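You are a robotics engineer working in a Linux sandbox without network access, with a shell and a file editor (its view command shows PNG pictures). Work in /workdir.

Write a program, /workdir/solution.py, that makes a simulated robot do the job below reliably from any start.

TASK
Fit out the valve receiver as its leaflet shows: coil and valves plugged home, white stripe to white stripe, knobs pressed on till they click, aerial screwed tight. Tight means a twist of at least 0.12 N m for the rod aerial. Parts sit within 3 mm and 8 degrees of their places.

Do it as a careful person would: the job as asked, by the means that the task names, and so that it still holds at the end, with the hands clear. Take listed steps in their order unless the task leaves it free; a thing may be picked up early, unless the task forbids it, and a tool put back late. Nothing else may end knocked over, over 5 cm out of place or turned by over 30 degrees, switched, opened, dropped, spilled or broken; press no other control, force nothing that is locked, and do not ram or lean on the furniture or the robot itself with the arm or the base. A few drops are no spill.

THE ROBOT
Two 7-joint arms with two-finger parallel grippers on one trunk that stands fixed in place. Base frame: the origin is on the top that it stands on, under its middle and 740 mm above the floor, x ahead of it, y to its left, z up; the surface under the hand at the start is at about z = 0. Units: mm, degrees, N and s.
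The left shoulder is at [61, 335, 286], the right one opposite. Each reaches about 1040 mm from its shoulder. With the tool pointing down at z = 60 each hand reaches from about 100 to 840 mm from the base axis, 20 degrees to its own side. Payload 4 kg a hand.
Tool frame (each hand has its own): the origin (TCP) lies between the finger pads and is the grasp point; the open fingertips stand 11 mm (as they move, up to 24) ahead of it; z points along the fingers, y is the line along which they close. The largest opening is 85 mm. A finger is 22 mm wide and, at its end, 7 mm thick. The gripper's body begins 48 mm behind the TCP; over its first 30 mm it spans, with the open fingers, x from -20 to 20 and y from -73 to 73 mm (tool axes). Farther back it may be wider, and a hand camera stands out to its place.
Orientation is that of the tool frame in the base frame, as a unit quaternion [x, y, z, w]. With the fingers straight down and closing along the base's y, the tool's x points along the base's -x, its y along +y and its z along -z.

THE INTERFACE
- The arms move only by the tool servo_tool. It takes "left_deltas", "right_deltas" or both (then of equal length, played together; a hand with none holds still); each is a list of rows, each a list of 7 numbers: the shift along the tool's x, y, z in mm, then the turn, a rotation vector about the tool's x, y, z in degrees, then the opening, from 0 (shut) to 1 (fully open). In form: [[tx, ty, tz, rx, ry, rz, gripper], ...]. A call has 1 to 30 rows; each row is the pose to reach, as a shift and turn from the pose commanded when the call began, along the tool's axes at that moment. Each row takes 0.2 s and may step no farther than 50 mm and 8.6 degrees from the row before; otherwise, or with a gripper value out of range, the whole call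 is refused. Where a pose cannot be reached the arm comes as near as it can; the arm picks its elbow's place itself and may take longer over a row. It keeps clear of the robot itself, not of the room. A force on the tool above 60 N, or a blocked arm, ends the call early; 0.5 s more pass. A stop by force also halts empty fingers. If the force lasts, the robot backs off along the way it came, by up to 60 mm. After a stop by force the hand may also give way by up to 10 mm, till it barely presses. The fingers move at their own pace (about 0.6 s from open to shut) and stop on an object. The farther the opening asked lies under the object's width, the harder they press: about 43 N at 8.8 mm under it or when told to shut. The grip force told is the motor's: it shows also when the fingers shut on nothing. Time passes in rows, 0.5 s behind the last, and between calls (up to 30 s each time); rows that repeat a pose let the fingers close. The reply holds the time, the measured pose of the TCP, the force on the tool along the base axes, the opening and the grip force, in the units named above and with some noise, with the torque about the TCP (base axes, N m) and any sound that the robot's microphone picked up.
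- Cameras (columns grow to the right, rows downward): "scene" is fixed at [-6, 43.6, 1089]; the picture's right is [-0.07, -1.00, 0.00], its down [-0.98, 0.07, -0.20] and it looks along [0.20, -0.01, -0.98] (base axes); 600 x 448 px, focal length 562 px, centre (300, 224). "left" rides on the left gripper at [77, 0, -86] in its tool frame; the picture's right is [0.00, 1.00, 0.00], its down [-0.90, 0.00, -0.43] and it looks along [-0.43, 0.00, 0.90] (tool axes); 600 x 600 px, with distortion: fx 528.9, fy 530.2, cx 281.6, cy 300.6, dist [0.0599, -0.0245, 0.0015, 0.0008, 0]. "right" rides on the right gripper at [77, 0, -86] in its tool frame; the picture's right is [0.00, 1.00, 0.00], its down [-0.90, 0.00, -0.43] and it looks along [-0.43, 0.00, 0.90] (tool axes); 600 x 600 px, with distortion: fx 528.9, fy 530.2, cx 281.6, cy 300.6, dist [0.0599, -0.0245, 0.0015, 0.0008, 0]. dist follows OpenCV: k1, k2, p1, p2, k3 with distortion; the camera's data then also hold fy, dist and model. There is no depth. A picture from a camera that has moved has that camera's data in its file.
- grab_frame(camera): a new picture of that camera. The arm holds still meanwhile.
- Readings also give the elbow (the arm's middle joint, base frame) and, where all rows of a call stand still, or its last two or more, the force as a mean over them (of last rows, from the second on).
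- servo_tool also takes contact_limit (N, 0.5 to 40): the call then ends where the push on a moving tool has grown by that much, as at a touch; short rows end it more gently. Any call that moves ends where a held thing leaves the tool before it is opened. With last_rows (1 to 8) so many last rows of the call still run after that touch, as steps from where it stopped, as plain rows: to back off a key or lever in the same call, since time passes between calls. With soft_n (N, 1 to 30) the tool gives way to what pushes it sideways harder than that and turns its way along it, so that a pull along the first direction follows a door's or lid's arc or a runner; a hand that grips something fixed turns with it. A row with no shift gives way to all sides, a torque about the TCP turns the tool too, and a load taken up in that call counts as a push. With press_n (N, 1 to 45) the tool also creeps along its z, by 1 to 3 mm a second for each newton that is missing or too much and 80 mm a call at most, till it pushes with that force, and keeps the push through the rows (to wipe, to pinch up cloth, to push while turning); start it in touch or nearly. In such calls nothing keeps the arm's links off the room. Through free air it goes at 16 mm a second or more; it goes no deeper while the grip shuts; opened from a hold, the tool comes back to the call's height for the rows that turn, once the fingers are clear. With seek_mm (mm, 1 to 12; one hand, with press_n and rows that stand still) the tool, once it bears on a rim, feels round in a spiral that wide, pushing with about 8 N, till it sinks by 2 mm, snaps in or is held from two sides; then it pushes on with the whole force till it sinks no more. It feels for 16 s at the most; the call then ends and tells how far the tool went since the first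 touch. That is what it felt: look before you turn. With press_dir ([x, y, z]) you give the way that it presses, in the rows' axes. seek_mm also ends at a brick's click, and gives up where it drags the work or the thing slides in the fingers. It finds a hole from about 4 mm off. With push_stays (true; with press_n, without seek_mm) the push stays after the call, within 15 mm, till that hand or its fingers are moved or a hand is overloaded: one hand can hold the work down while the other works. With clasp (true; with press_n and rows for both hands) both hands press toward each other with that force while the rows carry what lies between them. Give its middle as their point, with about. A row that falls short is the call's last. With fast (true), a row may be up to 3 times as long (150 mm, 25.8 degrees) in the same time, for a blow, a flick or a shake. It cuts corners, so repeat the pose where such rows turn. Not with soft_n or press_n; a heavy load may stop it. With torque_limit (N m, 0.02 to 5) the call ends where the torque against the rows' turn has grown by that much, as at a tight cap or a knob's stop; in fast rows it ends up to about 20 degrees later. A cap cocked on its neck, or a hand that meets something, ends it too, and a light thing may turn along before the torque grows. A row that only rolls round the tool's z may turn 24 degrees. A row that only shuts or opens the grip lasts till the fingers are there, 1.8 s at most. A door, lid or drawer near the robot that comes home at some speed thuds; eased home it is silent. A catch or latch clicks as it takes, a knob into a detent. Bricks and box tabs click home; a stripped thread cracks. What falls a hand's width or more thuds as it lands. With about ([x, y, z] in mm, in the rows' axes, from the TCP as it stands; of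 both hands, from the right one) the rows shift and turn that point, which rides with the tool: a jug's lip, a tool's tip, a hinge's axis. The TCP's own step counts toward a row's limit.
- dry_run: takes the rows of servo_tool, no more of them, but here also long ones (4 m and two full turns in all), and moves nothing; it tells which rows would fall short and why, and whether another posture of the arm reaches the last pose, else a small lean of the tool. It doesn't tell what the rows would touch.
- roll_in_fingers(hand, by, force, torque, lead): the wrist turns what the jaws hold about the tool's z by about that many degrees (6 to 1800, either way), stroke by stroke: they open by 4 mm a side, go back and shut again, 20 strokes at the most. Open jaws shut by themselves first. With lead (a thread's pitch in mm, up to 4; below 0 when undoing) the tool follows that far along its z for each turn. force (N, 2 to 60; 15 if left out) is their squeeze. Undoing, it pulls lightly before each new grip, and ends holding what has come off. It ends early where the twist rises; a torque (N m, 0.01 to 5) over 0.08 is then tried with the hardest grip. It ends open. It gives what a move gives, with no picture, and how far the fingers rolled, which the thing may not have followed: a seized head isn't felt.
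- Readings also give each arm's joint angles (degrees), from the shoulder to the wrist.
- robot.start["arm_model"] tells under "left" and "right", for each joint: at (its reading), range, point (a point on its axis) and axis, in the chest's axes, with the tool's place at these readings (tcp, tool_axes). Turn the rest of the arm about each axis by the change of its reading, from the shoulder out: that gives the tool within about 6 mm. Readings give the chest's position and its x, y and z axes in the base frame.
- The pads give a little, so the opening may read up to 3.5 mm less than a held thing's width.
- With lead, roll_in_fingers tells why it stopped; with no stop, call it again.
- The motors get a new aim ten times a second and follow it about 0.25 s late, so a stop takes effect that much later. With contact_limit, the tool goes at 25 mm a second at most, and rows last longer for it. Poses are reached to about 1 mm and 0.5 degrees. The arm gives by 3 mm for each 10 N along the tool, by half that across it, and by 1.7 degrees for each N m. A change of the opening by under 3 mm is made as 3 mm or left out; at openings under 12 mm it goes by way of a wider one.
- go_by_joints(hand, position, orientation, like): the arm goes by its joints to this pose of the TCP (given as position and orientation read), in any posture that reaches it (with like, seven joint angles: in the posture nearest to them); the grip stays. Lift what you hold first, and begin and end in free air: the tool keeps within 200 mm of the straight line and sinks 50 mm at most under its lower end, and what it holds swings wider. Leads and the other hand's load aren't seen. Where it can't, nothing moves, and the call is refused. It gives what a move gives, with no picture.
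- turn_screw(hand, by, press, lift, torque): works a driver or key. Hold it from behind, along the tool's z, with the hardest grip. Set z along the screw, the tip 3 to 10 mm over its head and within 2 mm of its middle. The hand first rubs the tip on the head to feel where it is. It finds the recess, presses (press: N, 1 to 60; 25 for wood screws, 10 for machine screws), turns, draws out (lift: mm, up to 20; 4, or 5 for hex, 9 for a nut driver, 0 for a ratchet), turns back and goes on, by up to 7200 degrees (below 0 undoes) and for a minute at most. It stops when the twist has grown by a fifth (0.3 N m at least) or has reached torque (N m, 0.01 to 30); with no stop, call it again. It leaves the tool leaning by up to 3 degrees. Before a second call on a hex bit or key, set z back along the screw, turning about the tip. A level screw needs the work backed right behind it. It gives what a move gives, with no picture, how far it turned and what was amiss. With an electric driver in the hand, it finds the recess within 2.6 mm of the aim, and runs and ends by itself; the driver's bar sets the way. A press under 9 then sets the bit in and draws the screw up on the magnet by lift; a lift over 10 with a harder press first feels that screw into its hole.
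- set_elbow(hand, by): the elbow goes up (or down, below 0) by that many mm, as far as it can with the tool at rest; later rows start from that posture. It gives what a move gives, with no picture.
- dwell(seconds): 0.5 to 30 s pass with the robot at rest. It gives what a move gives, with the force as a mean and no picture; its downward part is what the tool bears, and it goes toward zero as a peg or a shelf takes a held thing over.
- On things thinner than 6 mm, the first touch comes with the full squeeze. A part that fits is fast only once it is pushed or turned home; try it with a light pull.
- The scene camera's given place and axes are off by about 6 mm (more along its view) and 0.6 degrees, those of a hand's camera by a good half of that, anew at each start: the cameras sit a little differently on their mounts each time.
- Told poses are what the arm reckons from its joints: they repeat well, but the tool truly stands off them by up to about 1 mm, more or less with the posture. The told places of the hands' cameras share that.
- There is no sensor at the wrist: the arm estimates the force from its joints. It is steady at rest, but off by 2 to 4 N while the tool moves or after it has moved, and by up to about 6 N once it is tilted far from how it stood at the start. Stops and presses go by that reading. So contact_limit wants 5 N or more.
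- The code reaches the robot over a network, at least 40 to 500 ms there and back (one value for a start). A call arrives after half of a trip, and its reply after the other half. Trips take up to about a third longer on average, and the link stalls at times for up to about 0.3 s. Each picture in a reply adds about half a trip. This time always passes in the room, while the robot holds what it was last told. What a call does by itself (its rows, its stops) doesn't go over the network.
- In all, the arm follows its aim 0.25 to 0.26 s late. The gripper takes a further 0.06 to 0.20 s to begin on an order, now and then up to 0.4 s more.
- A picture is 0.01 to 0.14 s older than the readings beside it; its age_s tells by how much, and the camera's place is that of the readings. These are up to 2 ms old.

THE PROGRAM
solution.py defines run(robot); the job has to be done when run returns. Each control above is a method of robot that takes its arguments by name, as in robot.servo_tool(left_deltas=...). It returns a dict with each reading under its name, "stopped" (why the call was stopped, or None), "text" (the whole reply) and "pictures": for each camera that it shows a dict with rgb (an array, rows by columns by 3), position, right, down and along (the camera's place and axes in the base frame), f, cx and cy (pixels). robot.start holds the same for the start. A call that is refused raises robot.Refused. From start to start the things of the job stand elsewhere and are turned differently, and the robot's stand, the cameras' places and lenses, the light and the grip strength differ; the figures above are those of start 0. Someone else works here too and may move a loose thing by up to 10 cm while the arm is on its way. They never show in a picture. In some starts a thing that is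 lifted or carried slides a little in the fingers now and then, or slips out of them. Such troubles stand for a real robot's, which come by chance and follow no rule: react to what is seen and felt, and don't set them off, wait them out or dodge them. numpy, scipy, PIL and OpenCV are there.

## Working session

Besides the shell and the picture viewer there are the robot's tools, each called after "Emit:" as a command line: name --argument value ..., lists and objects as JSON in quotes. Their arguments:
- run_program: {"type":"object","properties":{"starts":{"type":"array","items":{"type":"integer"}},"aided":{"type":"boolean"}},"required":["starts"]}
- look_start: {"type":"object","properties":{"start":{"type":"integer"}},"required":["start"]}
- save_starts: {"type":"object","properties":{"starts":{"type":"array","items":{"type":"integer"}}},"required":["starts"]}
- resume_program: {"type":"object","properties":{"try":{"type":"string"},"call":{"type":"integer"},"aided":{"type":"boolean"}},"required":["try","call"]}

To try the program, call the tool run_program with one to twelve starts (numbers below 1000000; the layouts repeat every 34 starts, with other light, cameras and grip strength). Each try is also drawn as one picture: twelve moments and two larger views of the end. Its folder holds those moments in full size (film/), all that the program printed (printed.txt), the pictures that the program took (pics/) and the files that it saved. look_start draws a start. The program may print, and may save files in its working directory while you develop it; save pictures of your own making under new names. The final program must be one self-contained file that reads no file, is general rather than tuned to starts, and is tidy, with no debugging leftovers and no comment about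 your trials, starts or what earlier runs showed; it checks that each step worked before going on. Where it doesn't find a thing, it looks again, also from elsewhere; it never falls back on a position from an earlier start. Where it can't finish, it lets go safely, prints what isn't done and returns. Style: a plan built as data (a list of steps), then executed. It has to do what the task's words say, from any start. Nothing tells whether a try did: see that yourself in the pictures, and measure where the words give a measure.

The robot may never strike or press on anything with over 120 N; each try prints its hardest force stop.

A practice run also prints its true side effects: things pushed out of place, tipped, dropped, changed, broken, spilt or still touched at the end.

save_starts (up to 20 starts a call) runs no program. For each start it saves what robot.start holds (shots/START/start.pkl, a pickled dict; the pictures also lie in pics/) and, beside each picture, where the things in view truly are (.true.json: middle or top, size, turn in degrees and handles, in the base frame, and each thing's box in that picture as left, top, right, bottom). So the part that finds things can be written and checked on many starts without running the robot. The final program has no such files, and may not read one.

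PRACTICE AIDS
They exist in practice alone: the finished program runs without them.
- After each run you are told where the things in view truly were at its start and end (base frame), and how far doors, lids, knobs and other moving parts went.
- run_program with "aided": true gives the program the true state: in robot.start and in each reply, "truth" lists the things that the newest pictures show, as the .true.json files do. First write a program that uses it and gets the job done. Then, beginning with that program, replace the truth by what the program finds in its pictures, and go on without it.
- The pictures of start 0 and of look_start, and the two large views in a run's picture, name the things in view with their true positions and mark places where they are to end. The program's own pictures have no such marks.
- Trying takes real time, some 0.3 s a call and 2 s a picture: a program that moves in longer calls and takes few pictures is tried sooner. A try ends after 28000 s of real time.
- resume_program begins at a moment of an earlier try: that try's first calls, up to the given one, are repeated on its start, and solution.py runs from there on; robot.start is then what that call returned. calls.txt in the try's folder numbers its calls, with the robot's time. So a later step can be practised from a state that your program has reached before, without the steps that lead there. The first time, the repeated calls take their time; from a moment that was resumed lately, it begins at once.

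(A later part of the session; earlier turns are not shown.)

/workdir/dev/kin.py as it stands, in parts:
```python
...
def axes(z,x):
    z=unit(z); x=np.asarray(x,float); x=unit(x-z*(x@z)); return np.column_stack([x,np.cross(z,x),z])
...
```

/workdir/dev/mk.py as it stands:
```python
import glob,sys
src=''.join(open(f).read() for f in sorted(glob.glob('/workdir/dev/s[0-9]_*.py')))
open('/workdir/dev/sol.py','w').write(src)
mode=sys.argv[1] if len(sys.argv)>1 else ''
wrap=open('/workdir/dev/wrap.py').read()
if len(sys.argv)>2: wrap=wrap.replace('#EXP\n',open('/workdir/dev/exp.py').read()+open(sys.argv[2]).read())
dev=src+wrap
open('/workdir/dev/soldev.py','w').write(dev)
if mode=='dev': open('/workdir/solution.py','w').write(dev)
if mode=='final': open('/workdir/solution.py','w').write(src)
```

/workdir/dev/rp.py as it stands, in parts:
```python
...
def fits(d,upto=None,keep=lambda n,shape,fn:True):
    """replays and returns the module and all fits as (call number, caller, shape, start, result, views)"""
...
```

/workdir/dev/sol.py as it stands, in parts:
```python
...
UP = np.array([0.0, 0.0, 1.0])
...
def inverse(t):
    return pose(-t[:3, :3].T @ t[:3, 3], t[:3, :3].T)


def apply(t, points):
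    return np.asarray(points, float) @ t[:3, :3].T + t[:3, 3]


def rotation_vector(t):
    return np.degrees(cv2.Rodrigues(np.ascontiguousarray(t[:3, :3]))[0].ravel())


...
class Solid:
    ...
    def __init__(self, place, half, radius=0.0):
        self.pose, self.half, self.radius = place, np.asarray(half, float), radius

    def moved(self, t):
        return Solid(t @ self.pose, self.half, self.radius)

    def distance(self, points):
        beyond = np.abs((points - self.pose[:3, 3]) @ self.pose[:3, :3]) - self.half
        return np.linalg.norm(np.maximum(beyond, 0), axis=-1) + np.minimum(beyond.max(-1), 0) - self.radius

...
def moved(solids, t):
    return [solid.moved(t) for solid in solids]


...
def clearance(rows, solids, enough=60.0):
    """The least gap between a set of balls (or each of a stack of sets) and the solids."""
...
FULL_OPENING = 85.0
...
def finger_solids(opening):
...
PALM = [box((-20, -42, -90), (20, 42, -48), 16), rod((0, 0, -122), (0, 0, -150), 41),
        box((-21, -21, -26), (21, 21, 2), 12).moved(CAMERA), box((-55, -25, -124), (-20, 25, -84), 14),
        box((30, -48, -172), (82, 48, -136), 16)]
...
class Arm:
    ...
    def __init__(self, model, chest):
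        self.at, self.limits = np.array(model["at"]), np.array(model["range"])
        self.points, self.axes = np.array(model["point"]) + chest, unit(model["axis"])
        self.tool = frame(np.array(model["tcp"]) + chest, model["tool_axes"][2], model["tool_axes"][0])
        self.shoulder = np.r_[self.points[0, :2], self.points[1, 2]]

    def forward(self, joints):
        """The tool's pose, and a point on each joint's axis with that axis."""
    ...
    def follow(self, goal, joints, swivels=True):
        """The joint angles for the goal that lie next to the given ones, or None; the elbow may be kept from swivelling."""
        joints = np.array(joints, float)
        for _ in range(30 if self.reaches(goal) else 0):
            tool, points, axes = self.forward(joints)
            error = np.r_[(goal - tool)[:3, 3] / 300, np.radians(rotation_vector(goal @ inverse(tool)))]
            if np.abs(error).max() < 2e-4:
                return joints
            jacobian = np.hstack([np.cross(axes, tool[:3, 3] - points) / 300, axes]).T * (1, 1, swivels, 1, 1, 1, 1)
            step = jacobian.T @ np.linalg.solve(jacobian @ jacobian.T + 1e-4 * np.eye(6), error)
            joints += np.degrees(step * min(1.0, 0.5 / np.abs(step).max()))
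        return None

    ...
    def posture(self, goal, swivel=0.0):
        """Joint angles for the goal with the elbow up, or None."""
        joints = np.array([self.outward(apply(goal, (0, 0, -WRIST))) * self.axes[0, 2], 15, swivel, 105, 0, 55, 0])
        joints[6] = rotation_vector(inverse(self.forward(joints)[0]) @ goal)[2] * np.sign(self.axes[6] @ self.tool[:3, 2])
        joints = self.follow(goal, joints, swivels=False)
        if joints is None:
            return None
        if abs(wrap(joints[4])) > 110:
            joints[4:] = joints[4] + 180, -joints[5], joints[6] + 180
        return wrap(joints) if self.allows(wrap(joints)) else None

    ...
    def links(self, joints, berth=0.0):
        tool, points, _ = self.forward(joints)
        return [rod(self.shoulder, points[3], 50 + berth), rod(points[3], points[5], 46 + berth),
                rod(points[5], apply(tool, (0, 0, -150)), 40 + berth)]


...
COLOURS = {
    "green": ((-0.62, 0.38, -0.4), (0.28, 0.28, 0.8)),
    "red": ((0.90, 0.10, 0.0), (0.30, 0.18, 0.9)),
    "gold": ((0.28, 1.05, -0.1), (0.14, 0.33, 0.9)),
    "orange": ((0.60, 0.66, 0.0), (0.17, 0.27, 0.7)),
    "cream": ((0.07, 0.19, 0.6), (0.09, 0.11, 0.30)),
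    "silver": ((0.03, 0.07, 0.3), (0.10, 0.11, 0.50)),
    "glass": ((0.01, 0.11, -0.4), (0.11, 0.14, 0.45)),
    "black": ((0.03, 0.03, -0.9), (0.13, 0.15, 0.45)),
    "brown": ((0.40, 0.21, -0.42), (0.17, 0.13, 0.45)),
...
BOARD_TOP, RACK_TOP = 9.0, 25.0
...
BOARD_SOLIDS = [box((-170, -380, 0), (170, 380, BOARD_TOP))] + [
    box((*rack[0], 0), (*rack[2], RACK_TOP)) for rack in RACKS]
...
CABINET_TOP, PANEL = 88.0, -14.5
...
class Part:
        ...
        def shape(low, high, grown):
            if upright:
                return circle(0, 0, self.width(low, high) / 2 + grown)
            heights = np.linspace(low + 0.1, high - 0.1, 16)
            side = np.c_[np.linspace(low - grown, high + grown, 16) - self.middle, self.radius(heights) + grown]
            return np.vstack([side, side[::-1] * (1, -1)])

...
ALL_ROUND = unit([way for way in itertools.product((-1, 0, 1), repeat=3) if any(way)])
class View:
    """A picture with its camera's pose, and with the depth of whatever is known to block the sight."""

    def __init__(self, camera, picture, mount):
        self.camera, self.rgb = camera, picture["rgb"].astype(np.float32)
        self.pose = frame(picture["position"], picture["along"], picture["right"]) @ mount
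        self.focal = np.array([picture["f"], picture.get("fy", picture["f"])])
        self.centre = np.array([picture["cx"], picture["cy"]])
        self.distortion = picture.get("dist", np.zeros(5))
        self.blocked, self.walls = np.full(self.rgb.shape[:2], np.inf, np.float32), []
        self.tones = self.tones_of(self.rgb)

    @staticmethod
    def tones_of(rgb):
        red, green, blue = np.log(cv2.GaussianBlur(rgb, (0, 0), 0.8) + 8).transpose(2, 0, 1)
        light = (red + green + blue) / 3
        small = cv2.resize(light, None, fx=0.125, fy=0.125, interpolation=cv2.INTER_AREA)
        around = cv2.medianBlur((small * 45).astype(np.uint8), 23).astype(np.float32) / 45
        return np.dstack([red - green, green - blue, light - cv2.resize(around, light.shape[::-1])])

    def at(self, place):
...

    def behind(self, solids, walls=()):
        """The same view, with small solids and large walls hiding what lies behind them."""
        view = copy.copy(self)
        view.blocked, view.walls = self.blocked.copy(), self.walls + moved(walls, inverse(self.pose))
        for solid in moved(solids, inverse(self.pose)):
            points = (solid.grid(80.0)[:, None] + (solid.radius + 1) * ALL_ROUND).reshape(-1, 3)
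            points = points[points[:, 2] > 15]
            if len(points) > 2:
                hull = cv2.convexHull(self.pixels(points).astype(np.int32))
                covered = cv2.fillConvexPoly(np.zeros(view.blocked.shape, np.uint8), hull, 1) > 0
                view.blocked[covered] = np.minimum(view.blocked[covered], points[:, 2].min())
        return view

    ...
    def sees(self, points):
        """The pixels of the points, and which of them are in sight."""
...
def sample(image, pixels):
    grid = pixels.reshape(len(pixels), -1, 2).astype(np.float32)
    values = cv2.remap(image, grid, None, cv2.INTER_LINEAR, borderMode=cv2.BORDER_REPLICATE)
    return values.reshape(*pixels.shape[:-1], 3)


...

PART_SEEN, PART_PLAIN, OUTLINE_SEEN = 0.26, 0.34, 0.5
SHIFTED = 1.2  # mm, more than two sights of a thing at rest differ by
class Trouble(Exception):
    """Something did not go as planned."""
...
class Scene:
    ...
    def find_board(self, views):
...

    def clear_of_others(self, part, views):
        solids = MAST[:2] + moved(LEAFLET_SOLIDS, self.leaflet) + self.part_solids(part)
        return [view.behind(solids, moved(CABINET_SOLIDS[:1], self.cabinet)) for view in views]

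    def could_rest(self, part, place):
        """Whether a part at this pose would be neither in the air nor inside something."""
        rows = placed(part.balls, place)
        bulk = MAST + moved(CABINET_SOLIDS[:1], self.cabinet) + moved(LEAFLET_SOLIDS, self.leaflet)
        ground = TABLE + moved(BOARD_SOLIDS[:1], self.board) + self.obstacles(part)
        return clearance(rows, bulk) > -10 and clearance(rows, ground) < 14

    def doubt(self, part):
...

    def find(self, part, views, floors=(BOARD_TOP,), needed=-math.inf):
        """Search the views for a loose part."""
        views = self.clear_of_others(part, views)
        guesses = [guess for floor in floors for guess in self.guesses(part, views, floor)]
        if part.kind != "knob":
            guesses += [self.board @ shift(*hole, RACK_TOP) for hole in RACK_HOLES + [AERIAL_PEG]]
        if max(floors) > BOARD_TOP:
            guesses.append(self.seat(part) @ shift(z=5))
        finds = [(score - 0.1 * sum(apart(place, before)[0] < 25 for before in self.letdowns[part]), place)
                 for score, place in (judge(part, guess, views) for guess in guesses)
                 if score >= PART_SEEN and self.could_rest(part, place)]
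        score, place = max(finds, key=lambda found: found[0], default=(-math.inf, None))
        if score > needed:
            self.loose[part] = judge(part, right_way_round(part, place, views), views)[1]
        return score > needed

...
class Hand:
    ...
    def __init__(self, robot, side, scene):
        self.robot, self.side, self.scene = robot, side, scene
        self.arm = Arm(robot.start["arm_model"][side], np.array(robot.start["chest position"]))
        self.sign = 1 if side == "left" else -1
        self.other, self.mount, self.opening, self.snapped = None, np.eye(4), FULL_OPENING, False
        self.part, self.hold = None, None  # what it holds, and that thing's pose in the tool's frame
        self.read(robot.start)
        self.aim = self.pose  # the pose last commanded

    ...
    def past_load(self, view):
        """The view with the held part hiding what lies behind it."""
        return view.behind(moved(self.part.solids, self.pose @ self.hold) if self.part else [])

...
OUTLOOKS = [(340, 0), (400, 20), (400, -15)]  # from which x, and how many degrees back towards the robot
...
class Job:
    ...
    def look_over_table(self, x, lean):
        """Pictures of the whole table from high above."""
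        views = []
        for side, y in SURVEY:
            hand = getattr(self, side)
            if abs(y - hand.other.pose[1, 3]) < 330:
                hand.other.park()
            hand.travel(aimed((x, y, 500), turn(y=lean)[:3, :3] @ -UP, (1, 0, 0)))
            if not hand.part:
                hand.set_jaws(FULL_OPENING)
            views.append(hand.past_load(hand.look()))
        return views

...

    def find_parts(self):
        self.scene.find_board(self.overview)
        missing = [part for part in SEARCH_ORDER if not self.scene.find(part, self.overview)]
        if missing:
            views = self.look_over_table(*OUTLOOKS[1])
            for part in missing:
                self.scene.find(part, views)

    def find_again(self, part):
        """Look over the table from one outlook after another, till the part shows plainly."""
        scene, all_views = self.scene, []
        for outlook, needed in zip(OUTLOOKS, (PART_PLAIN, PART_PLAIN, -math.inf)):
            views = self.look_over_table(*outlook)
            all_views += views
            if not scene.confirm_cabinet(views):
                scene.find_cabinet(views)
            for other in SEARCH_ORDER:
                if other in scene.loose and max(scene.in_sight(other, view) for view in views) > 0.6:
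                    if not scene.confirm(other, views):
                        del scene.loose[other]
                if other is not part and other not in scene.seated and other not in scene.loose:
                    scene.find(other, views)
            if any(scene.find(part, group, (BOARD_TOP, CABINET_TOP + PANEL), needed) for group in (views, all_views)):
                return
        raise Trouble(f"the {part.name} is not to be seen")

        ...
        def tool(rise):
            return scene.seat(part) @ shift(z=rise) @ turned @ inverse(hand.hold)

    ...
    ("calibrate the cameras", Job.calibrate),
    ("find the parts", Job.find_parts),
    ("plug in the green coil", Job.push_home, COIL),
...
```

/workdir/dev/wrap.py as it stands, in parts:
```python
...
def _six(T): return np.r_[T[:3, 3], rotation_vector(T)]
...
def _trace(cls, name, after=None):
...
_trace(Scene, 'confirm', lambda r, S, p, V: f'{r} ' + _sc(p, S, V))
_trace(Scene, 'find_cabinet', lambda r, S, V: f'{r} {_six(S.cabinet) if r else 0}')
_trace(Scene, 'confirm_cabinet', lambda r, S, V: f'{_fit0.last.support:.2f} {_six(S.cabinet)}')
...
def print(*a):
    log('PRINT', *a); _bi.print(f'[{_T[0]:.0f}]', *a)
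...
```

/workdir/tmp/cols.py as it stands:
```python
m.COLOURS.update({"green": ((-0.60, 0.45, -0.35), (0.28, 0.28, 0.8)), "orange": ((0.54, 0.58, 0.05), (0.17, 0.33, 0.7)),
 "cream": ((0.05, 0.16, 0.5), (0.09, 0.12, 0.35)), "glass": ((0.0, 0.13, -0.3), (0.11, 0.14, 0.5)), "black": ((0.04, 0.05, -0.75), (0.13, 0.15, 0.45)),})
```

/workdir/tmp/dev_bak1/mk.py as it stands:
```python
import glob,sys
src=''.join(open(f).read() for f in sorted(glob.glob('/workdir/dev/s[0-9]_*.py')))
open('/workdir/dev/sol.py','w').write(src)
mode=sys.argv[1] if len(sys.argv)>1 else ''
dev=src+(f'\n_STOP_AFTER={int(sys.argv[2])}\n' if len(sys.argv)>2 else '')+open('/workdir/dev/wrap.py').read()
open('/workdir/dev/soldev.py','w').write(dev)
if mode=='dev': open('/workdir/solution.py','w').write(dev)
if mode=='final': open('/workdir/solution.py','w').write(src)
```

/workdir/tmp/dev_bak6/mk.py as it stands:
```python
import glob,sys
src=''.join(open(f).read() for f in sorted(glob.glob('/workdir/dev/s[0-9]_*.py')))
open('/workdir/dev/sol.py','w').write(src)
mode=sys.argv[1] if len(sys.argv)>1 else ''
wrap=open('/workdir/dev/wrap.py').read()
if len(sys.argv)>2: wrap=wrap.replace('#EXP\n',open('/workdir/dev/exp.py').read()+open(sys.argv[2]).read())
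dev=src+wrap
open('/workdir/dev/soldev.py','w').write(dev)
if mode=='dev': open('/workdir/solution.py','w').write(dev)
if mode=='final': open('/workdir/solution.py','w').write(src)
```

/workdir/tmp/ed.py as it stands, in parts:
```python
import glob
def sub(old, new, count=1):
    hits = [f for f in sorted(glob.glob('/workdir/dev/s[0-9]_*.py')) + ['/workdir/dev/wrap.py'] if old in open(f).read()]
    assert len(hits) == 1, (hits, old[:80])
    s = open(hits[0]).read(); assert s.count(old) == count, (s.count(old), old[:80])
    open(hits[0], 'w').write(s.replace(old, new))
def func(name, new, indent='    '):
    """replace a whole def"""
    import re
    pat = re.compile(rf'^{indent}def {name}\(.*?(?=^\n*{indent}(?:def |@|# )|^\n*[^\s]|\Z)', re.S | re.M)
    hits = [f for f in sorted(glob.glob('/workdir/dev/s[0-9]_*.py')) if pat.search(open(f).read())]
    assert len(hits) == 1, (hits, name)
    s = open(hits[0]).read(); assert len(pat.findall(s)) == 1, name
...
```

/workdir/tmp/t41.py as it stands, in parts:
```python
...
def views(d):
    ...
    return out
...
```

```bash
cd /workdir && cat dev/s7_grasp.py
```

```text
# ---------------------------------------------------------------------------------------------
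# Choosing where and how to hold
# ---------------------------------------------------------------------------------------------

APPROACH = 60.0
SHOVE_GAP = 7.0  # between a part's end and the fingers that come down beside it
SHOVE_LEANS = [(0, 0)] + [lean for angle in (14, -14, 28, -28) for lean in ((angle, 0), (0, angle))]
STAGE = np.array([350.0, 0.0, 275.0])  # where the hands meet


@dataclass
class Grasp:
    hand: Hand
    tool: np.ndarray
    width: float
    opening: float
    cost: float
    shove: np.ndarray = None  # where set, the shut fingertips only make this move against the part
    rolls: bool = False  # whether they then press on its back, and not against its end

    def above(self):
        """Where the straight approach along the fingers begins."""
        return self.tool @ shift(z=-APPROACH)

    def hover(self):
        return shift(z=max(30.0, CRUISE + 25 - self.above()[2, 3])) @ self.above()

    def stops(self):
        return [self.hover(), self.above(), self.tool]

    def way(self):
        """Poses that the hand passes as it comes down and as it lifts the part."""
        return ([between(self.tool, self.above(), share) for share in (0.15, 0.3, 0.6, 1)]
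                + [between(self.above(), self.hover(), share) for share in (0.25, 0.5, 1)]
                + [shift(z=rise) @ self.tool for rise in (12, 25, 50, 100)])


def grip_pose(height, azimuth, pitch, depth, width):
    """The tool's pose on a part: from above at pitch 0, from the side at 90, the tips so deep past its axis."""
    return shift(z=height) @ turn(z=azimuth) @ turn(y=180 + pitch) @ shift(z=depth - fingertip(width))


def crown_grip(part, azimuth, pitch=0.0):
    width = part.width(part.crown, part.crown + 37)
    return grip_pose(part.crown + 8, azimuth, pitch, 8, width), width


def side_grip(part, height, roll, lean, side, depth):
    width = part.width(height - 11, height + 11)
    return grip_pose(height, roll + 180 * side, (90 + lean) * (1 - 2 * side), depth, width), width


def grips_on(part, place, anywhere):
    """Ways to hold a resting part: their awkwardness, the tool's pose and the width between the pads."""
    if not lying(place):
        place = place if upright(place) else part.turned_over(place)
        for azimuth, pitch, rise in itertools.product(range(0, 360, 15), (0, 8, -8, 16, -16, 24, -24), (0, 3, 6)):
            grip, width = crown_grip(part, azimuth, pitch)
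            yield abs(pitch) / 2 + 2 * rise, place @ shift(z=rise) @ grip, width
        return
    place = frame(place[:3, 3], place[:3, 2], UP)
    heights = np.arange(6, part.length - 12, 12) if anywhere else part.waist + np.array([0, -4, 3])
    for height, roll, lean, side, depth in itertools.product(heights, (0, 12, -12, 24, -24, 36, -36),
                                                             (0, 12, -12, 24, -24, 36, -36), (0, 1), (10, 7, 4)):
        grip, width = side_grip(part, height, roll, lean, side, depth)
        off = abs(height - part.middle) / 10 if anywhere else abs(height - part.waist) / 3
        yield off + (abs(roll) + abs(lean)) / 6 + (10 - depth) / 2 + (1 - side), place @ grip, width


def crowding(gap, wanted):
    """The cost of having less room than is wanted; without end where there is none."""
    return np.where(gap > 0.7, 30 * np.clip(1 - gap / wanted, 0, 1) ** 2, np.inf)


def detour(hand, tool, before):
    """Prefers the nearer arm, and a grasp like the one that a hand is already set for."""
    reach = (np.linalg.norm(tool[:3, 3] - hand.arm.shoulder) / 170) ** 2
    if before is None:
        return reach
    return reach + (min(8.0, sum(apart(before.tool, tool)) / 8) if hand is before.hand else 14.0)


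def first_feasible(grasps, things, failed):
    """The least awkward of the grasps that has not failed yet and that its arm can make, or None."""
    best = None
    for grasp in grasps:
        grasp.cost += 4 * sum(other.hand is grasp.hand for other in failed)
    for grasp in sorted(grasps, key=lambda grasp: grasp.cost)[:600]:
        if best and grasp.cost > best.cost:
            break
        if any(other.hand is grasp.hand and max(apart(other.tool, grasp.tool)) < 13 for other in failed):
            continue
        grasp.cost += crowding(clearance(placed(hand_balls(round(grasp.opening)), grasp.way()), things, 10).min(), 8.0)
        if grasp.cost < (best.cost if best else np.inf) and grasp.hand.can_pass(grasp.stops()):
            best = grasp
    return best


def things_around(part, hand):
    return hand.scene.obstacles(part) + MAST + hand.arm.base() + hand.other.arm.base()


def best_grasp(part, place, hands, anywhere, failed, before):
    """The best grasp on a loose part that one of the hands can make with room to spare, or None."""
    floor, things = TABLE + moved(BOARD_SOLIDS[:1], hands[0].scene.board), things_around(part, hands[0])
    grips, grasps = list(grips_on(part, place, anywhere)), []
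    for width in {grip[2] for grip in grips}:
        costs, tools, _ = map(np.array, zip(*(grip for grip in grips if grip[2] == width)))
        costs = costs + crowding(clearance(placed(hand_balls(round(width)), tools), floor, 4), 3.0)
        costs = costs + crowding(clearance(placed(balls(PALM), tools), moved(part.solids, place), 6), 5.0)
        tools, costs = tools[costs < np.inf], costs[costs < np.inf]
        for spare in (20, 13, 8) if len(tools) else ():
            body = placed(hand_balls(round(width + spare)), tools)
            totals = (costs + 60 / spare + crowding(clearance(body, things, 10), 8.0)
                      + crowding(clearance(body, floor, 4), 2.0))
            grasps += [Grasp(hand, tool, width, width + spare, total + detour(hand, tool, before))
                       for hand in hands for tool, total, near in zip(tools, totals, hand.arm.reaches(tools))
                       if near and total < np.inf]
    return first_feasible(grasps, things, failed)


def freeing_move(part, place, way, hands, things):
    """How far a lying part should go along a direction to give the fingers room, and the room that it gives."""
    distances = np.arange(0, 91, 6.0)
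    places = np.array([pose(distance * way) @ place for distance in distances])
    gaps = clearance(placed(part.balls, places), things, 10)
    free = np.minimum.accumulate(gaps) > min(gaps[0], 0) - 1.5
    grips, widths = zip(*(side_grip(part, part.waist, roll, lean, side, 10)
                          for roll, lean, side in itertools.product((0, 12, -12), (0, 24, -24), (0, 1))))
    tools = places[free, None] @ np.array(grips)
    rooms = clearance(placed(hand_balls(round(widths[0] + 13)), tools), things, 12)
    rooms = np.where(np.any([hand.arm.reaches(tools) for hand in hands], 0), rooms, -30).max(1)
    best = np.argmax(rooms - distances[free] / 20)
    return distances[best] * (rooms[best] > rooms[0] + 2), rooms[best]


def shoves_on(part, place, way, distance, half):
    """Ways to move a lying part with fingertips that are twice half long: awkwardness, their place and their move."""
    along = way @ place[:3, 2]
    if abs(along) > 0.5:
        rows = placed(part.balls, place)
        end = apply(place, part.length * (along < 0) * UP)
        tips = end + way * ((rows[:, :3] @ way).min() - end @ way - half - SHOVE_GAP)
        yield distance / 10, np.r_[tips[:2], max(end[2] - 5, rows[:, 2].min() + 4)], distance + SHOVE_GAP
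        return
    for height, ahead in itertools.product(range(12, round(part.length) - 18, 10), (-3, 3)):
        top, rolled = apply(place, (part.width(height - 8, height + 8) / 2, 0, height)), min(half - ahead, distance)
        yield 4 * distance / rolled + abs(height - part.middle) / 5, top + ahead * way, 2 * rolled


def best_shove(part, place, hands, failed, before):
    """The best way to move a lying part that is hemmed in out into the open, or None."""
    things, place, grasps = things_around(part, hands[0]), frame(place[:3, 3], place[:3, 2], UP), []
    for axis, sense in itertools.product((1, 2), (1, -1)):
        way = sense * unit(place[:3, axis] * (1, 1, 0))
        distance, room = freeing_move(part, place, way, hands, things)
        for yaw, lean in itertools.product(range(0, 360, 90), SHOVE_LEANS if distance else ()):
            for cost, tips, move in shoves_on(part, place, way, distance, 7 if yaw % 180 else 11):
                tool = frame(tips, -UP, way) @ turn(z=yaw) @ turn(*lean) @ shift(z=-fingertip(0))
                passed = [pose(share * move * way) @ tool for share in (0, 0.5, 1)]
                gap = clearance(placed(hand_balls(0), passed), things, 6).min()
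                cost += 0.7 * (12 - room) + math.hypot(*lean) / 4.5 + crowding(gap, 5.0)
                grasps += [Grasp(hand, tool, 0, 0, cost + detour(hand, tool, before), move * way, axis == 1)
                           for hand in hands if cost < np.inf and hand.arm.reaches(np.array(passed)).all()]
    return first_feasible(grasps, things, failed)


def meetings(giver):
    """Poses of the giver at which the two hands would stand in a V, the held part's crown towards the taker."""
    fingers, crown = inverse(giver.hold)[:3, 2], -UP
    down = fingers + crown if lying(giver.hold) else inverse(giver.hold)[:3, :3] @ (-1, giver.sign, 0)
    part_v = frame(giver.held_at() * UP, fingers - crown, down)
    for swing, lean in sorted(itertools.product((0, 15, -15), repeat=2), key=lambda pair: np.abs(pair).sum()):
        stage_v = frame(STAGE, (0, -giver.sign, 0), -UP) @ turn(x=swing) @ turn(y=lean)
        yield stage_v @ inverse(part_v) @ inverse(giver.hold)


def taking(giver, giver_pose, facing=(1, 0, 0)):
    """The best grasp on the crown of the part that the giver holds at this pose, or None."""
    taker, part, place = giver.other, giver.part, giver_pose @ giver.hold
    hand, solids = moved(finger_solids(giver.width) + PALM, giver_pose), giver.scene.solids() + MAST
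    grasps = []
    for azimuth in range(0, 360, 15):
        grip, width = crown_grip(part, azimuth)
        grasp = Grasp(taker, place @ grip, width, width + 24, 0)
        way = [grasp.tool @ shift(z=-back) for back in (0, 15, 30, 60)]
        gap = min(clearance(placed(hand_balls(round(opening)), way), hand + solids, 20).min()
                  for opening in (width, grasp.opening))
        grasp.cost = crowding(gap, 15.0) + angle_between(grasp.tool[:3, 0], facing) / 10
        grasps.append(grasp)
    return next((grasp for grasp in sorted(grasps, key=lambda grasp: grasp.cost) if grasp.cost < np.inf
                 and taker.posture([grasp.tool @ shift(z=-part.length - 15), grasp.tool], solids) is not None), None)


def roomiest(hand, tools, opening, part, height):
    """The tool's pose at a part's place that has the most room and that the arm reaches from so high above."""
    scene = hand.scene
    others = scene.part_solids(part) + moved(LEAFLET_SOLIDS, scene.leaflet) + MAST + hand.arm.base()

    def awkwardness(tool):
        way = [shift(z=rise) @ tool for rise in (0, 15, 30, 60, 90)]
        gap = clearance(placed(hand_balls(round(opening)), way), others, 15).min()
        return 30 * (1 - gap / 15) + angle_between(tool[:3, 0], heading(hand.arm.outward(tool[:3, 3]))) / 40

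    for tool in sorted(tools, key=awkwardness):
        if hand.posture([shift(z=height) @ tool, tool], hand.beyond_own_arm()) is not None:
            return tool
    raise Trouble(f"the {hand.side} arm does not reach the place of the {part.name}")


def upright_over(hand, part, height, opening):
    """The tool's pose on the axis of a part in its place, the fingertips at a height on it."""
    tips = hand.scene.seat(part) @ shift(z=height + fingertip(opening))
    return roomiest(hand, [tips @ turn(z=yaw) @ turn(y=180) for yaw in range(0, 360, 15)], opening + 12, part, 50)


def spot_for(hand):
    """The tool's pose for laying the held part on a free spot of the board, or standing it if held lengthwise."""
    part, scene, choices = hand.part, hand.scene, []
    back = -inverse(hand.hold)[:3, 2]
    rest = inverse(frame((0, 0, 0), back * (1, 1, 0), UP)) if lying(hand.hold) else turn(x=180 * (back[2] < 0))
    rest = shift(*-apply(rest, part.middle * UP)[:2]) @ rest
    rest = shift(z=BOARD_TOP - (placed(part.balls, rest) @ (0, 0, 1, -1)).min()) @ rest
    body = np.vstack([hand.body()[::3], hand_balls(round(hand.width + 20))[::3],
                      placed(balls([box((-38, -38, 5), (38, 38, 20), 7)]), hand.hold)])
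    things = scene.obstacles() + MAST + hand.arm.base() + hand.other.solids()
    for x, y in itertools.product(range(-125, 126, 25), range(-330, 331, 30)):
        tools = np.array([scene.board @ shift(x, y) @ turn(z=yaw) @ rest @ inverse(hand.hold)
                          for yaw in range(0, 360, 45)])
        gaps = clearance(placed(body, tools), things, 30)
        choices += [(abs(x) / 40 + abs(y) / 30 - gap, tool) for gap, tool in zip(gaps, tools)
                    if gap > 3 and hand.arm.reaches(tool)]
    for _, tool in sorted(choices, key=lambda choice: choice[0]):
        if hand.posture([hand.raised(tool), tool], hand.beyond_own_arm()) is not None:
            return tool
    raise Trouble(f"there is no free spot for the {part.name}")
```

```bash
cd /workdir && tmp/L 033 41 1150 1170 200; for d in runs/03[23]_*; do grep -o 'confirm_cabinet  [0-9.]*' $d/log.txt | awk '{print $2}' | sort -n | head -3 | tr '\n' ' '; echo $d; done
```

```text
1151.5 #513 go_by r [350.3 -71.1 345.6] J [15 2 8 115 -50 67 -120] F [1. 2.5 1.8] w 7.7 45.3 tz 0.08 
1151.5 #514 pic left
1151.5 inspect right [0.2 -0.1 98.6] [-0.1 0. -100.]
1156.8 #515 go_by l [351.6 437.1 329.9] J [-6 0 15 102 0 78 0] F [0.1 -0.4 -0.6] w 85.2 0.0 tz -0.06 
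1164.8 #516 go_by r [309.8 177.8 277.7] J [63 37 -2 59 1 84 3] F [0.1 -0.3 1.3] w 7.7 45.6 tz -0.06 
1164.8 #517 pic right
1164.8 check_slip right 0.4 0.64 0.64
1164.8 confirm_cabinet 0.48 [284.7 49.3 88.3 -0.1 0.2 97.3]
1166.7 #518 servo r [310.1 177.4 318.5] J [63 37 -2 52 1 91 3] F [-0.9 -0.6 0.5] w 7.7 44.7 tz -0.12 
1166.7 > find_receiver 
0.57 0.60 0.61 runs/032_start15
0.57 0.57 0.57 runs/032_start22
0.54 0.55 0.60 runs/032_start23
0.59 0.65 0.65 runs/032_start24
0.55 0.56 0.56 runs/032_start25
0.66 0.69 0.69 runs/032_start26
0.58 0.58 0.64 runs/032_start27
0.56 0.59 0.62 runs/032_start28
0.51 0.52 0.59 runs/032_start31
0.61 0.65 0.66 runs/032_start32
0.48 0.51 0.59 runs/032_start33
0.34 0.35 0.37 runs/032_start8
0.36 0.39 0.42 runs/033_start34
0.67 0.68 0.69 runs/033_start35
0.51 0.57 0.60 runs/033_start36
0.54 0.57 0.58 runs/033_start37
0.65 0.66 0.68 runs/033_start40
0.48 0.70 0.71 runs/033_start41
0.41 0.47 0.54 runs/033_start44
0.64 0.64 0.65 runs/033_start47
0.49 0.49 0.53 runs/033_start51
0.59 0.65 0.70 runs/033_start54
0.43 0.64 0.64 runs/033_start63
0.65 0.66 0.67 runs/033_start64
```

```bash
cd /workdir && for d in 032_start8 033_start34 033_start44 033_start51 033_start63 032_start33 032_start31; do echo == $d; grep -B1 -E 'confirm_cabinet  0\.([0-4]|5[0-3])' runs/$d/log.txt | sed -E 's/ +/ /g' | cut -c1-100 | grep -v '^--' | paste - - ; done; time python dev/rp.py runs/033_start41 517 cab 200
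```

```text
== 032_start8
 734.2 #355 pic left	 734.2 confirm_cabinet 0.35 [ 305.8 17.4 87.5 1.4 -0.7 -168.1]
 741.7 #362 pic left	 741.7 confirm_cabinet 0.37 [ 305.8 17.4 87.5 1.4 -0.7 -168.1]
 744.6 #365 pic left	 744.6 confirm_cabinet 0.38 [ 305.8 17.4 87.5 1.4 -0.7 -168.1]
 744.6 #366 pic left	 744.6 confirm_cabinet 0.34 [ 305.8 17.4 87.5 1.4 -0.7 -168.1]
== 033_start34
 920.2 #443 pic left	 920.2 confirm_cabinet 0.36 [ 238.7 -117.1 86. -1.5 0.9 169.8]
 927.2 #449 pic left	 927.2 confirm_cabinet 0.39 [ 238.7 -117.1 86. -1.5 0.9 169.8]
 934.7 #456 pic left	 934.7 confirm_cabinet 0.44 [ 238.7 -117.1 86. -1.5 0.9 169.8]
 934.7 #457 pic left	 934.7 confirm_cabinet 0.42 [ 238.7 -117.1 86. -1.5 0.9 169.8]
== 033_start44
1226.2 #561 pic left	1226.2 confirm_cabinet 0.41 [ 295.1 -108.3 89.2 0. -0. 133.8]
1234.1 #568 pic left	1234.1 confirm_cabinet 0.47 [ 295.1 -108.3 89.2 0. -0. 133.8]
== 033_start51
 910.2 #389 pic left	 910.2 confirm_cabinet 0.49 [322.5 14.4 87.7 -0.1 -0.3 -89.9]
 916.0 #393 pic left	 916.0 confirm_cabinet 0.49 [322.5 14.4 87.7 -0.1 -0.3 -89.9]
1211.7 #535 pic right	1211.7 confirm_cabinet 0.53 [323.5 14. 88.2 -0.5 0.5 -90.2]
== 033_start63
1065.8 #444 pic right	1065.8 confirm_cabinet 0.43 [415.2 -4.7 89.3 0.3 -0. -95.3]
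== 032_start33
 811.8 #399 pic left	 811.8 confirm_cabinet 0.51 [ 385.6 -125.7 88.6 -0.5 1.5 87.5]
 813.6 #401 pic left	 813.6 confirm_cabinet 0.48 [ 385.6 -125.7 88.6 -0.5 1.5 87.5]
== 032_start31
1144.3 #439 pic left	1144.3 confirm_cabinet 0.52 [261.4 -39.7 89. -0. 0.6 158.7]
1154.9 #446 pic left	1154.9 confirm_cabinet 0.51 [261.4 -39.9 89.1 -0. 0.6 158.7]
real	1m11.618s
user	1m7.319s
sys	0m0.988s
```

View /workdir/tmp/a.png

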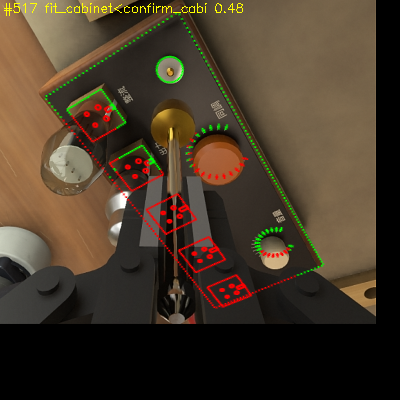

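```bash
cd /workdir && tmp/L 032 8 715 760 170; echo; tmp/L 033 34 905 945 170
```

```text
 716.4 #346 servo l [317.1 291.6 247.1] J [-15 -3 -23 121 -1 61 173] F [-0.3 -0.7 -1.5] w 27.8 41.7 tz -0.16 
 716.4 > line_up left
 725.1 #347 go_by l [395.2 72.7 202.4] J [36 22 -2 100 1 58 20] F [0.3 -1.6 0.4] w 27.8 42.5 tz 0.27 
 725.1 #348 pic left
 725.1 check_hold left [-2.1 -0. 28.1] [-0.2 0.8 -100.]
 725.1 confirm_cabinet 0.69 [305.7 17.2 87.2 1.3 -0.3 -168.1]
 726.6 #349 servo l [396.3 72.2 144.9] J [36 26 -2 105 1 48 20] F [-0.4 -0.2 0.1] w 27.8 41.9 tz -0.07 
 726.6 #350 pic left
 726.6 check_hold left [-2.9 0.3 29.6] [0.1 0.2 -100.]
 726.6 confirm_cabinet 0.70 [305.8 17.4 87.5 1.4 -0.7 -168.1]
 728.0 #351 servo l [397.3 72.1 129.8] J [36 28 -2 107 2 45 19] F [-0.5 0.2 -0.1] w 27.8 42.3 tz -0.04 
 731.5 #352 servo l [396.9 72.5 106.6] J [36 30 -2 108 2 41 19] F [-2.5 0.4 0.9] w 27.8 42.0 tz 0.12 {'cl': 6.0}
 733.0 #353 servo l [396.8 72.4 105.8] J [36 30 -2 108 2 41 19] F [-4.2 1.7 8.2] w 27.8 41.8 tz 0.14 
 734.2 #354 servo l [396.8 72.4 105.7] J [36 30 -2 108 2 41 19] F [-3.6 0.9 11.5] w 27.8 41.9 tz 0.13 
 734.2 #355 pic left
 734.2 confirm_cabinet 0.35 [305.8 17.4 87.5 1.4 -0.7 -168.1]
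 735.5 #356 servo l [396.7 72.6 105.9] J [36 30 -2 108 2 41 19] F [-2.1 -0.2 3.4] w 27.8 41.6 tz 0.13 
 735.5 ease_off left fingertip height -6.3
 735.5 standing_proud left [0.7 -0.8 -0.5 -0.2 -0.3 -70.1]
 735.5 standing_proud left [0.7 -0.8 -0.5 -0.2 -0.3 -70.1]
 736.9 #357 servo l [396.9 72.4 105.8] J [36 30 -2 108 2 41 19] F [-2.9 0.7 9.2] w 27.8 42.5 tz 0.15 
 738.2 #358 servo l [396.9 72.3 105.7] J [36 30 -2 108 2 41 19] F [-4.3 1.9 15.5] w 27.8 42.4 tz 0.15 
 739.4 #359 servo l [396.9 72.3 105.6] J [36 30 -2 108 2 41 19] F [-3.7 2.5 19.1] w 27.8 41.7 tz 0.16 
 740.7 #360 servo l [396.9 72.3 105.6] J [36 30 -2 108 2 41 19] F [-4.6 3.4 23.3] w 27.8 41.4 tz 0.14 
 741.7 #361 servo l [396.9 72.3 105.5] J [36 30 -2 109 2 40 19] F [-3.6 2.1 24.3] w 27.8 41.9 tz 0.18 
 741.7 #362 pic left
 741.7 confirm_cabinet 0.37 [305.8 17.4 87.5 1.4 -0.7 -168.1]
 743.2 #363 servo l [397.1 72.3 104.4] J [36 30 -2 109 2 40 19] F [-4.9 2.9 28.3] w 27.8 42.0 tz 0.1 
 744.6 #364 servo l [397.1 72.1 103.6] J [36 30 -2 109 2 39 19] F [-3.7 1.3 28.5] w 27.8 41.7 tz 0.09 
 744.6 #365 pic left
 744.6 confirm_cabinet 0.38 [305.8 17.4 87.5 1.4 -0.7 -168.1]
 744.6 #366 pic left
 744.6 confirm_cabinet 0.34 [305.8 17.4 87.5 1.4 -0.7 -168.1]
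 746.7 #367 servo l [396.6 72.8 103.9] J [36 30 -2 109 2 40 19] F [2.2 -3.3 0.3] w 27.8 42.3 tz -0.14 
 746.7 ease_off left fingertip height -8.3
 746.7 #368 pic left
 746.7 check_hold left [-3.2 -0. 27.1] [-0.4 0.3 -100.]
 746.7 standing_proud left [0.4 -1.2 0. 0.1 0.7 -70.1]
 748.1 #369 servo l [393.8 73.6 103.] J [36 30 -2 109 2 40 19] F [-0.4 -1.8 -1.4] w 39.6 0.1 tz -0.04 
 749.7 #370 servo l [394. 74.1 132.6] J [35 27 -3 107 2 45 19] F [-1.1 -0.6 -0.7] w 39.6 0.0 tz -0.04 
 751.4 #371 servo l [393.8 74.3 243.] J [36 18 -2 97 1 64 20] F [-0.6 -1.8 -1.1] w 39.6 0.1 tz -0.14 
 751.4 #372 pic left
 751.4 confirm_cabinet 0.70 [305.9 17.2 87.5 1.4 -1. -168.1]
 751.4 > press_down left cream knob
 752.9 #373 servo l [393.9 74.2 242.7] J [36 18 -2 97 1 64 20] F [-0.7 -1.8 -1.] w 0.0 34.1 tz -0.15 
 754.4 #374 go_by l [395.4 74.6 170.] J [37 23 0 104 0 51 11] F [-1.9 -0.9 -0.2] w 0.0 34.1 tz -0.12 
 755.5 #375 servo l [395.4 74.2 140.1] J [37 26 0 107 0 46 11] F [0.3 -1.9 0.] w 0.0 34.3 tz 0.0 
 758.5 #376 servo l [396. 74.5 120.9] J [37 28 0 108 0 43 11] F [0.3 -0.7 -0.1] w 0.0 32.2 tz -0.18 {'cl': 6.0} STOP
 759.7 #377 servo l [396.2 74.6 120.9] J [37 28 0 108 0 43 11] F [-0.1 -0.9 -0.1] w 0.0 31.9 tz -0.26 {'cl': 6.0} STOP

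 909.8 #434 go_by l [341.8 -100.2 200.8] J [58 33 2 82 0 66 24] F [2.5 0.9 0.8] w 27.9 45.8 tz -0.13 
 909.8 #435 pic left
 909.8 check_hold left [-0.4 -0.3 27.3] [-1.4 -0.4 -100.]
 909.8 confirm_cabinet 0.80 [238.9 -117.1 85.9 -1.5 0.9 169.8]
 911.5 #436 servo l [342.4 -98. 142.1] J [58 36 2 88 0 56 24] F [3. -1. 1.7] w 27.9 45.8 tz 0.01 
 911.5 #437 pic left
 911.5 check_hold left [-0.7 -0.1 27.1] [-1.3 -0.3 -100.]
 911.5 confirm_cabinet 0.80 [238.7 -117.1 86. -1.5 0.9 169.8]
 913.0 #438 servo l [343. -99.2 126.7] J [58 38 2 88 0 54 24] F [0.8 0.2 0.8] w 27.9 45.4 tz 0.05 
 915.6 #439 servo l [343.2 -98.6 112.1] J [58 39 1 89 0 52 24] F [-0.6 2.1 2.1] w 27.9 46.2 tz -0.11 {'cl': 6.0} STOP
 917.5 #440 servo l [343.6 -98.6 103.3] J [58 40 1 89 0 51 24] F [-1.6 4.9 4.2] w 27.9 45.9 tz 0.06 {'cl': 6.0}
 918.9 #441 servo l [343.6 -98.5 103.3] J [58 39 1 90 0 50 24] F [-1.3 4.3 7.9] w 27.9 45.6 tz -0.02 
 920.2 #442 servo l [343.7 -98.4 103.] J [58 39 1 90 0 50 24] F [-2.1 5.5 11.6] w 27.9 45.5 tz 0.03 
 920.2 #443 pic left
 920.2 confirm_cabinet 0.36 [238.7 -117.1 86. -1.5 0.9 169.8]
 921.8 #444 servo l [343.6 -98.6 103.3] J [58 39 1 90 0 50 24] F [-0.7 3.3 5.1] w 27.9 45.8 tz -0.04 
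 921.8 ease_off left fingertip height -7.7
 921.8 standing_proud left [-0. -0.6 0.7 0. -0. -70.3]
 921.8 standing_proud left [-0. -0.6 0.7 0. -0. -70.3]
 923.2 #445 servo l [343.7 -98.4 103.] J [58 39 1 90 0 50 24] F [-2. 4. 10.7] w 27.9 46.0 tz -0.02 
 924.7 #446 servo l [343.7 -98.4 102.9] J [58 39 1 90 0 50 23] F [-2.2 5.6 17.7] w 27.9 45.8 tz -0.04 
 926.0 #447 servo l [343.7 -98.4 102.8] J [58 39 1 90 0 50 24] F [-3.1 5.3 20.7] w 27.9 46.6 tz -0.04 
 927.2 #448 servo l [343.6 -98.6 102.7] J [58 39 1 90 0 50 23] F [-2.3 5.7 23.7] w 27.9 46.1 tz -0.03 
 927.2 #449 pic left
 927.2 confirm_cabinet 0.39 [238.7 -117.1 86. -1.5 0.9 169.8]
 929.0 #450 servo l [343.7 -98.6 102.5] J [57 39 1 91 0 49 24] F [-3.7 5.9 28.7] w 27.9 45.8 tz -0.02 
 930.2 #451 servo l [343.6 -98.6 102.3] J [57 39 1 91 0 49 24] F [-3.1 4.7 29.2] w 27.9 45.9 tz -0.08 
 931.5 #452 servo l [343.7 -98.5 101.8] J [57 39 1 91 0 48 24] F [-3.1 5.1 30.4] w 27.9 46.1 tz -0.11 
 932.6 #453 servo l [343.8 -98.3 100.9] J [57 39 1 91 0 48 24] F [-1.7 2.3 29.6] w 27.9 46.0 tz -0.02 
 933.6 #454 servo l [343.8 -98.6 100.3] J [57 39 1 91 0 48 24] F [-1.4 2.4 29.3] w 27.9 45.6 tz 0.05 
 934.7 #455 servo l [343.8 -98.4 97.8] J [57 39 1 91 0 48 24] F [-0.7 2. 27.9] w 27.6 45.5 tz -0.02 
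 934.7 #456 pic left
 934.7 confirm_cabinet 0.44 [238.7 -117.1 86. -1.5 0.9 169.8]
 934.7 #457 pic left
 934.7 confirm_cabinet 0.42 [238.7 -117.1 86. -1.5 0.9 169.8]
 937.2 #458 servo l [343.4 -98.1 98.3] J [57 39 1 91 0 48 24] F [4.9 -6.3 0.6] w 27.6 45.6 tz 0.02 
 937.2 ease_off left fingertip height -12.7
 937.2 #459 pic left
 937.2 check_hold left [-1.8 -0.1 22.8] [2.7 -0. -100.]
 937.2 standing_proud left [0.5 -1.7 -0. -1.1 -0.9 -70.3]
 939.1 #460 servo l [343.5 -98.1 98.2] J [57 39 1 91 0 48 24] F [1.4 2. 0.6] w 39.1 0.1 tz 0.0 
 940.8 #461 servo l [341.1 -92.9 127.2] J [57 36 1 90 0 53 23] F [1.5 0.7 1.4] w 39.1 0.0 tz 0.15 
 942.5 #462 servo l [340.7 -92.3 243.2] J [57 29 0 79 1 71 23] F [2.5 0.7 1.7] w 39.1 0.1 tz -0.15 
 942.5 #463 pic left
 942.5 confirm_cabinet 0.80 [238.8 -116.9 85.9 -1.5 0.9 169.8]
 942.5 > press_down left cream knob
 944.1 #464 servo l [340.7 -92.4 242.7] J [57 29 0 79 1 71 23] F [2.5 0.6 1.6] w 0.0 34.2 tz -0.14 
```

```bash
cd /workdir && cat > tmp/t60.py <<'E'
import sys; sys.path.insert(0,'/workdir/dev')
from rp import *
np.set_printoptions(suppress=True,precision=2,linewidth=200)
m,F=fits('runs/033_start41',None,lambda n,s,fn:n>=480 and not hasattr(s,'name') and 'confirm_cab' in fn)
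for f in F: print(f[0],len(f[5]),round(f[4].support,2),m._six(f[3]),m._six(f[4].pose))
f=[f for f in F if f[0]==517][0]
pickle.dump((f[3],[dict(v.__dict__,walls=[]) for v in f[5]]),open('tmp/c41.pkl','wb'))
E
python tmp/t60.py
```

```text
486 1 0.79 [282.3  49.3  87.4   0.1   0.4  97.2] [282.9  49.4  87.5   0.1   0.2  97.3]
494 2 0.75 [282.9  49.4  87.5   0.1   0.2  97.3] [284.9  49.3  88.   -0.    0.2  97.3]
494 2 0.76 [282.9  49.4  87.5   0.1   0.2  97.3] [284.8  49.3  88.2  -0.    0.2  97.3]
497 3 0.77 [284.8  49.3  88.2  -0.    0.2  97.3] [284.7  49.3  88.3  -0.1   0.2  97.3]
517 1 0.48 [284.7  49.3  88.3  -0.1   0.2  97.3] [285.6  49.8  88.4  -0.3   0.   98.5]
543 1 0.75 [284.2  48.3  88.7  -0.2   0.4  97.3] [282.8  48.9  87.6   0.1   0.4  97.2]
543 1 0.74 [284.2  48.3  88.7  -0.2   0.4  97.3] [282.9  48.9  87.4   0.3   0.5  97.2]
545 2 0.75 [282.9  48.9  87.4   0.3   0.5  97.2] [282.9  49.   87.4   0.3   0.5  97.2]
```

```bash
cd /workdir && mkdir -p tmp/dev_bak7 && cp dev/*.py tmp/dev_bak7/ && cd tmp && cat > e70.py <<'E'
from ed import *
sub('''"green": ((-0.62, 0.38, -0.4), (0.28, 0.28, 0.8)),''','''"green": ((-0.60, 0.45, -0.35), (0.28, 0.28, 0.8)),''')
sub('''"orange": ((0.60, 0.66, 0.0), (0.17, 0.27, 0.7)),''','''"orange": ((0.56, 0.60, 0.05), (0.17, 0.30, 0.7)),''')
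sub('''"cream": ((0.07, 0.19, 0.6), (0.09, 0.11, 0.30)),''','''"cream": ((0.05, 0.16, 0.58), (0.09, 0.11, 0.30)),''')
sub('''"glass": ((0.01, 0.11, -0.4), (0.11, 0.14, 0.45)),''','''"glass": ((0.00, 0.13, -0.3), (0.11, 0.14, 0.50)),''')
sub('''"black": ((0.03, 0.03, -0.9), (0.13, 0.15, 0.45)),''','''"black": ((0.04, 0.05, -0.75), (0.13, 0.15, 0.45)),''')
sub('''    def __init__(self, camera, picture, mount):''','''    def __init__(self, camera, picture, mount, cast):''')
sub('''        self.tones = self.tones_of(self.rgb)
''','''        self.tones = self.tones_of(self.rgb) - cast
''')
sub('''        return np.dstack([red - green, green - blue, light - cv2.resize(around, light.shape[::-1])])
''','''        light[rgb.min(2) > 235] += 0.3  # what is burnt out is brighter than it shows
        return np.dstack([red - green, green - blue, light - cv2.resize(around, light.shape[::-1])])
''')
sub('''    def behind(self, solids, walls=()):''','''    def behind(self, solids, walls=(), margin=1.0):''')
sub('''(solid.radius + 1) * ALL_ROUND''','''(solid.radius + margin) * ALL_ROUND''')
func('look','''
    def look(self, margin=1.0):
        """A new view, blind where the fingers and the other arm are, and by a margin around them."""
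        picture, other = self.robot.grab_frame(camera=self.side)["pictures"][self.side], self.other
        solids = (moved(finger_solids(self.width), self.pose) + other.arm.links(other.joints)
                  + moved(finger_solids(other.width) + PALM, other.pose))
        return View(self.side, picture, self.mount, self.cast).behind(solids, margin=margin)
''')
sub('''        self.other, self.mount, self.opening, self.snapped = None, np.eye(4), FULL_OPENING, False
''','''        self.other, self.opening, self.snapped = None, FULL_OPENING, False
        self.mount, self.cast = np.eye(4), np.zeros(3, np.float32)  # how its camera is off in place and in colour
''')
sub('''            views.append(hand.past_load(hand.look()))
        return views''','''            views.append(hand.past_load(hand.look(margin=5)))
        return views''')
sub('''PART_SEEN, PART_PLAIN, OUTLINE_SEEN = 0.26, 0.34, 0.5''','''PART_FAINT, PART_SEEN, PART_PLAIN, OUTLINE_SEEN = 0.15, 0.26, 0.34, 0.5''')
sub('''floors=(BOARD_TOP,), needed=-math.inf):''','''floors=(BOARD_TOP,), needed=PART_SEEN):''')
sub('''if score >= PART_SEEN and self.could_rest(part, place)]''','''if score >= PART_FAINT and self.could_rest(part, place)]''')
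sub('''        return clearance(rows, bulk) > -10 and clearance(rows, ground) < 14
''','''        sunk = any(rack.distance(apply(place, part.middle * UP)) < 0 for rack in moved(BOARD_SOLIDS[1:], self.board))
        return clearance(rows, bulk) > -10 and clearance(rows, ground) < 14 and not sunk
''')
sub('''    def clear_of_others(self, part, views):''','''    def colour_cast(self, views):
        """How the board's hue in the views differs from its true one."""
        points = apply(self.board, list(itertools.product(range(-160, 161, 10), range(-370, 371, 10), [BOARD_TOP])))
        tones = []
        for view in self.clear_of_others(None, views):
            pixels, seen = view.behind(moved(BOARD_SOLIDS[1:], self.board), margin=15).sees(points)
            tones.append(sample(view.tones, pixels)[seen])
        return np.float32((np.median(np.vstack(tones), 0) - COLOURS["beige"][0]) * (1, 1, 0))

    def clear_of_others(self, part, views):''')
sub('''    def find_parts(self):
        self.scene.find_board(self.overview)
''','''    def balance_colours(self):
        self.scene.find_board(self.overview)
        for hand in self.hands:
            own = [view for view in self.overview if view.camera == hand.side]
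            hand.cast = self.scene.colour_cast(own)
            for view in own:
                view.tones = view.tones - hand.cast

    def find_parts(self):
''')
sub('''    ("find the parts", Job.find_parts),''','''    ("balance their colours", Job.balance_colours),
    ("find the parts", Job.find_parts),''')
sub('''        """Look over the table from one outlook after another, till the part shows plainly."""
        scene, all_views = self.scene, []
        for outlook, needed in zip(OUTLOOKS, (PART_PLAIN, PART_PLAIN, -math.inf)):''','''        """Look over the table from one outlook after another till the part shows; else follow the best hint."""
        scene, all_views, floors = self.scene, [], (BOARD_TOP, CABINET_TOP + PANEL)
        for outlook, needed in zip(OUTLOOKS, (PART_PLAIN, PART_PLAIN, PART_SEEN)):''')
sub('''            if any(scene.find(part, group, (BOARD_TOP, CABINET_TOP + PANEL), needed) for group in (views, all_views)):
                return
        raise Trouble(f"the {part.name} is not to be seen")''','''            if any(scene.find(part, group, floors, needed) for group in (views, all_views)):
                return
        if not scene.find(part, all_views, floors, -math.inf):
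            raise Trouble(f"the {part.name} is not to be seen")''')
sub('''        """The joint angles for the goal that lie next to the given ones, or None; the elbow may be kept from swivelling."""''','''        """The joint angles for the goal that lie next to the given ones, or None."""''')
sub('''        joints[6] = rotation_vector(inverse(self.forward(joints)[0]) @ goal)[2] * np.sign(self.axes[6] @ self.tool[:3, 2])
''','''        roll = rotation_vector(inverse(self.forward(joints)[0]) @ goal)[2]
        joints[6] = roll * np.sign(self.axes[6] @ self.tool[:3, 2])
''')
sub('''_trace(Scene, 'find_cabinet',''','''_trace(Scene, 'colour_cast', lambda r, S, V: f'{r[0]:.3f} {r[1]:.3f}')
_trace(Scene, 'find_cabinet',''')
E
python e70.py && cd .. && python dev/mk.py && awk 'length>120' dev/sol.py; ls tmp/ov; grep -l "tmp/ov/" tmp/*.py
```

```text
030_start11.pkl
030_start12.pkl
030_start14.pkl
030_start15.pkl
030_start16.pkl
030_start18.pkl
030_start19.pkl
030_start20.pkl
030_start21.pkl
030_start4.pkl
030_start5.pkl
030_start8.pkl
032_start15.pkl
032_start22.pkl
032_start23.pkl
032_start24.pkl
032_start25.pkl
032_start26.pkl
032_start27.pkl
032_start28.pkl
032_start31.pkl
032_start32.pkl
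032_start33.pkl
032_start8.pkl
033_start34.pkl
033_start35.pkl
033_start36.pkl
033_start37.pkl
033_start40.pkl
033_start41.pkl
033_start44.pkl
033_start47.pkl
033_start51.pkl
033_start54.pkl
033_start63.pkl
033_start64.pkl
tmp/ovl.py
tmp/t50.py
```

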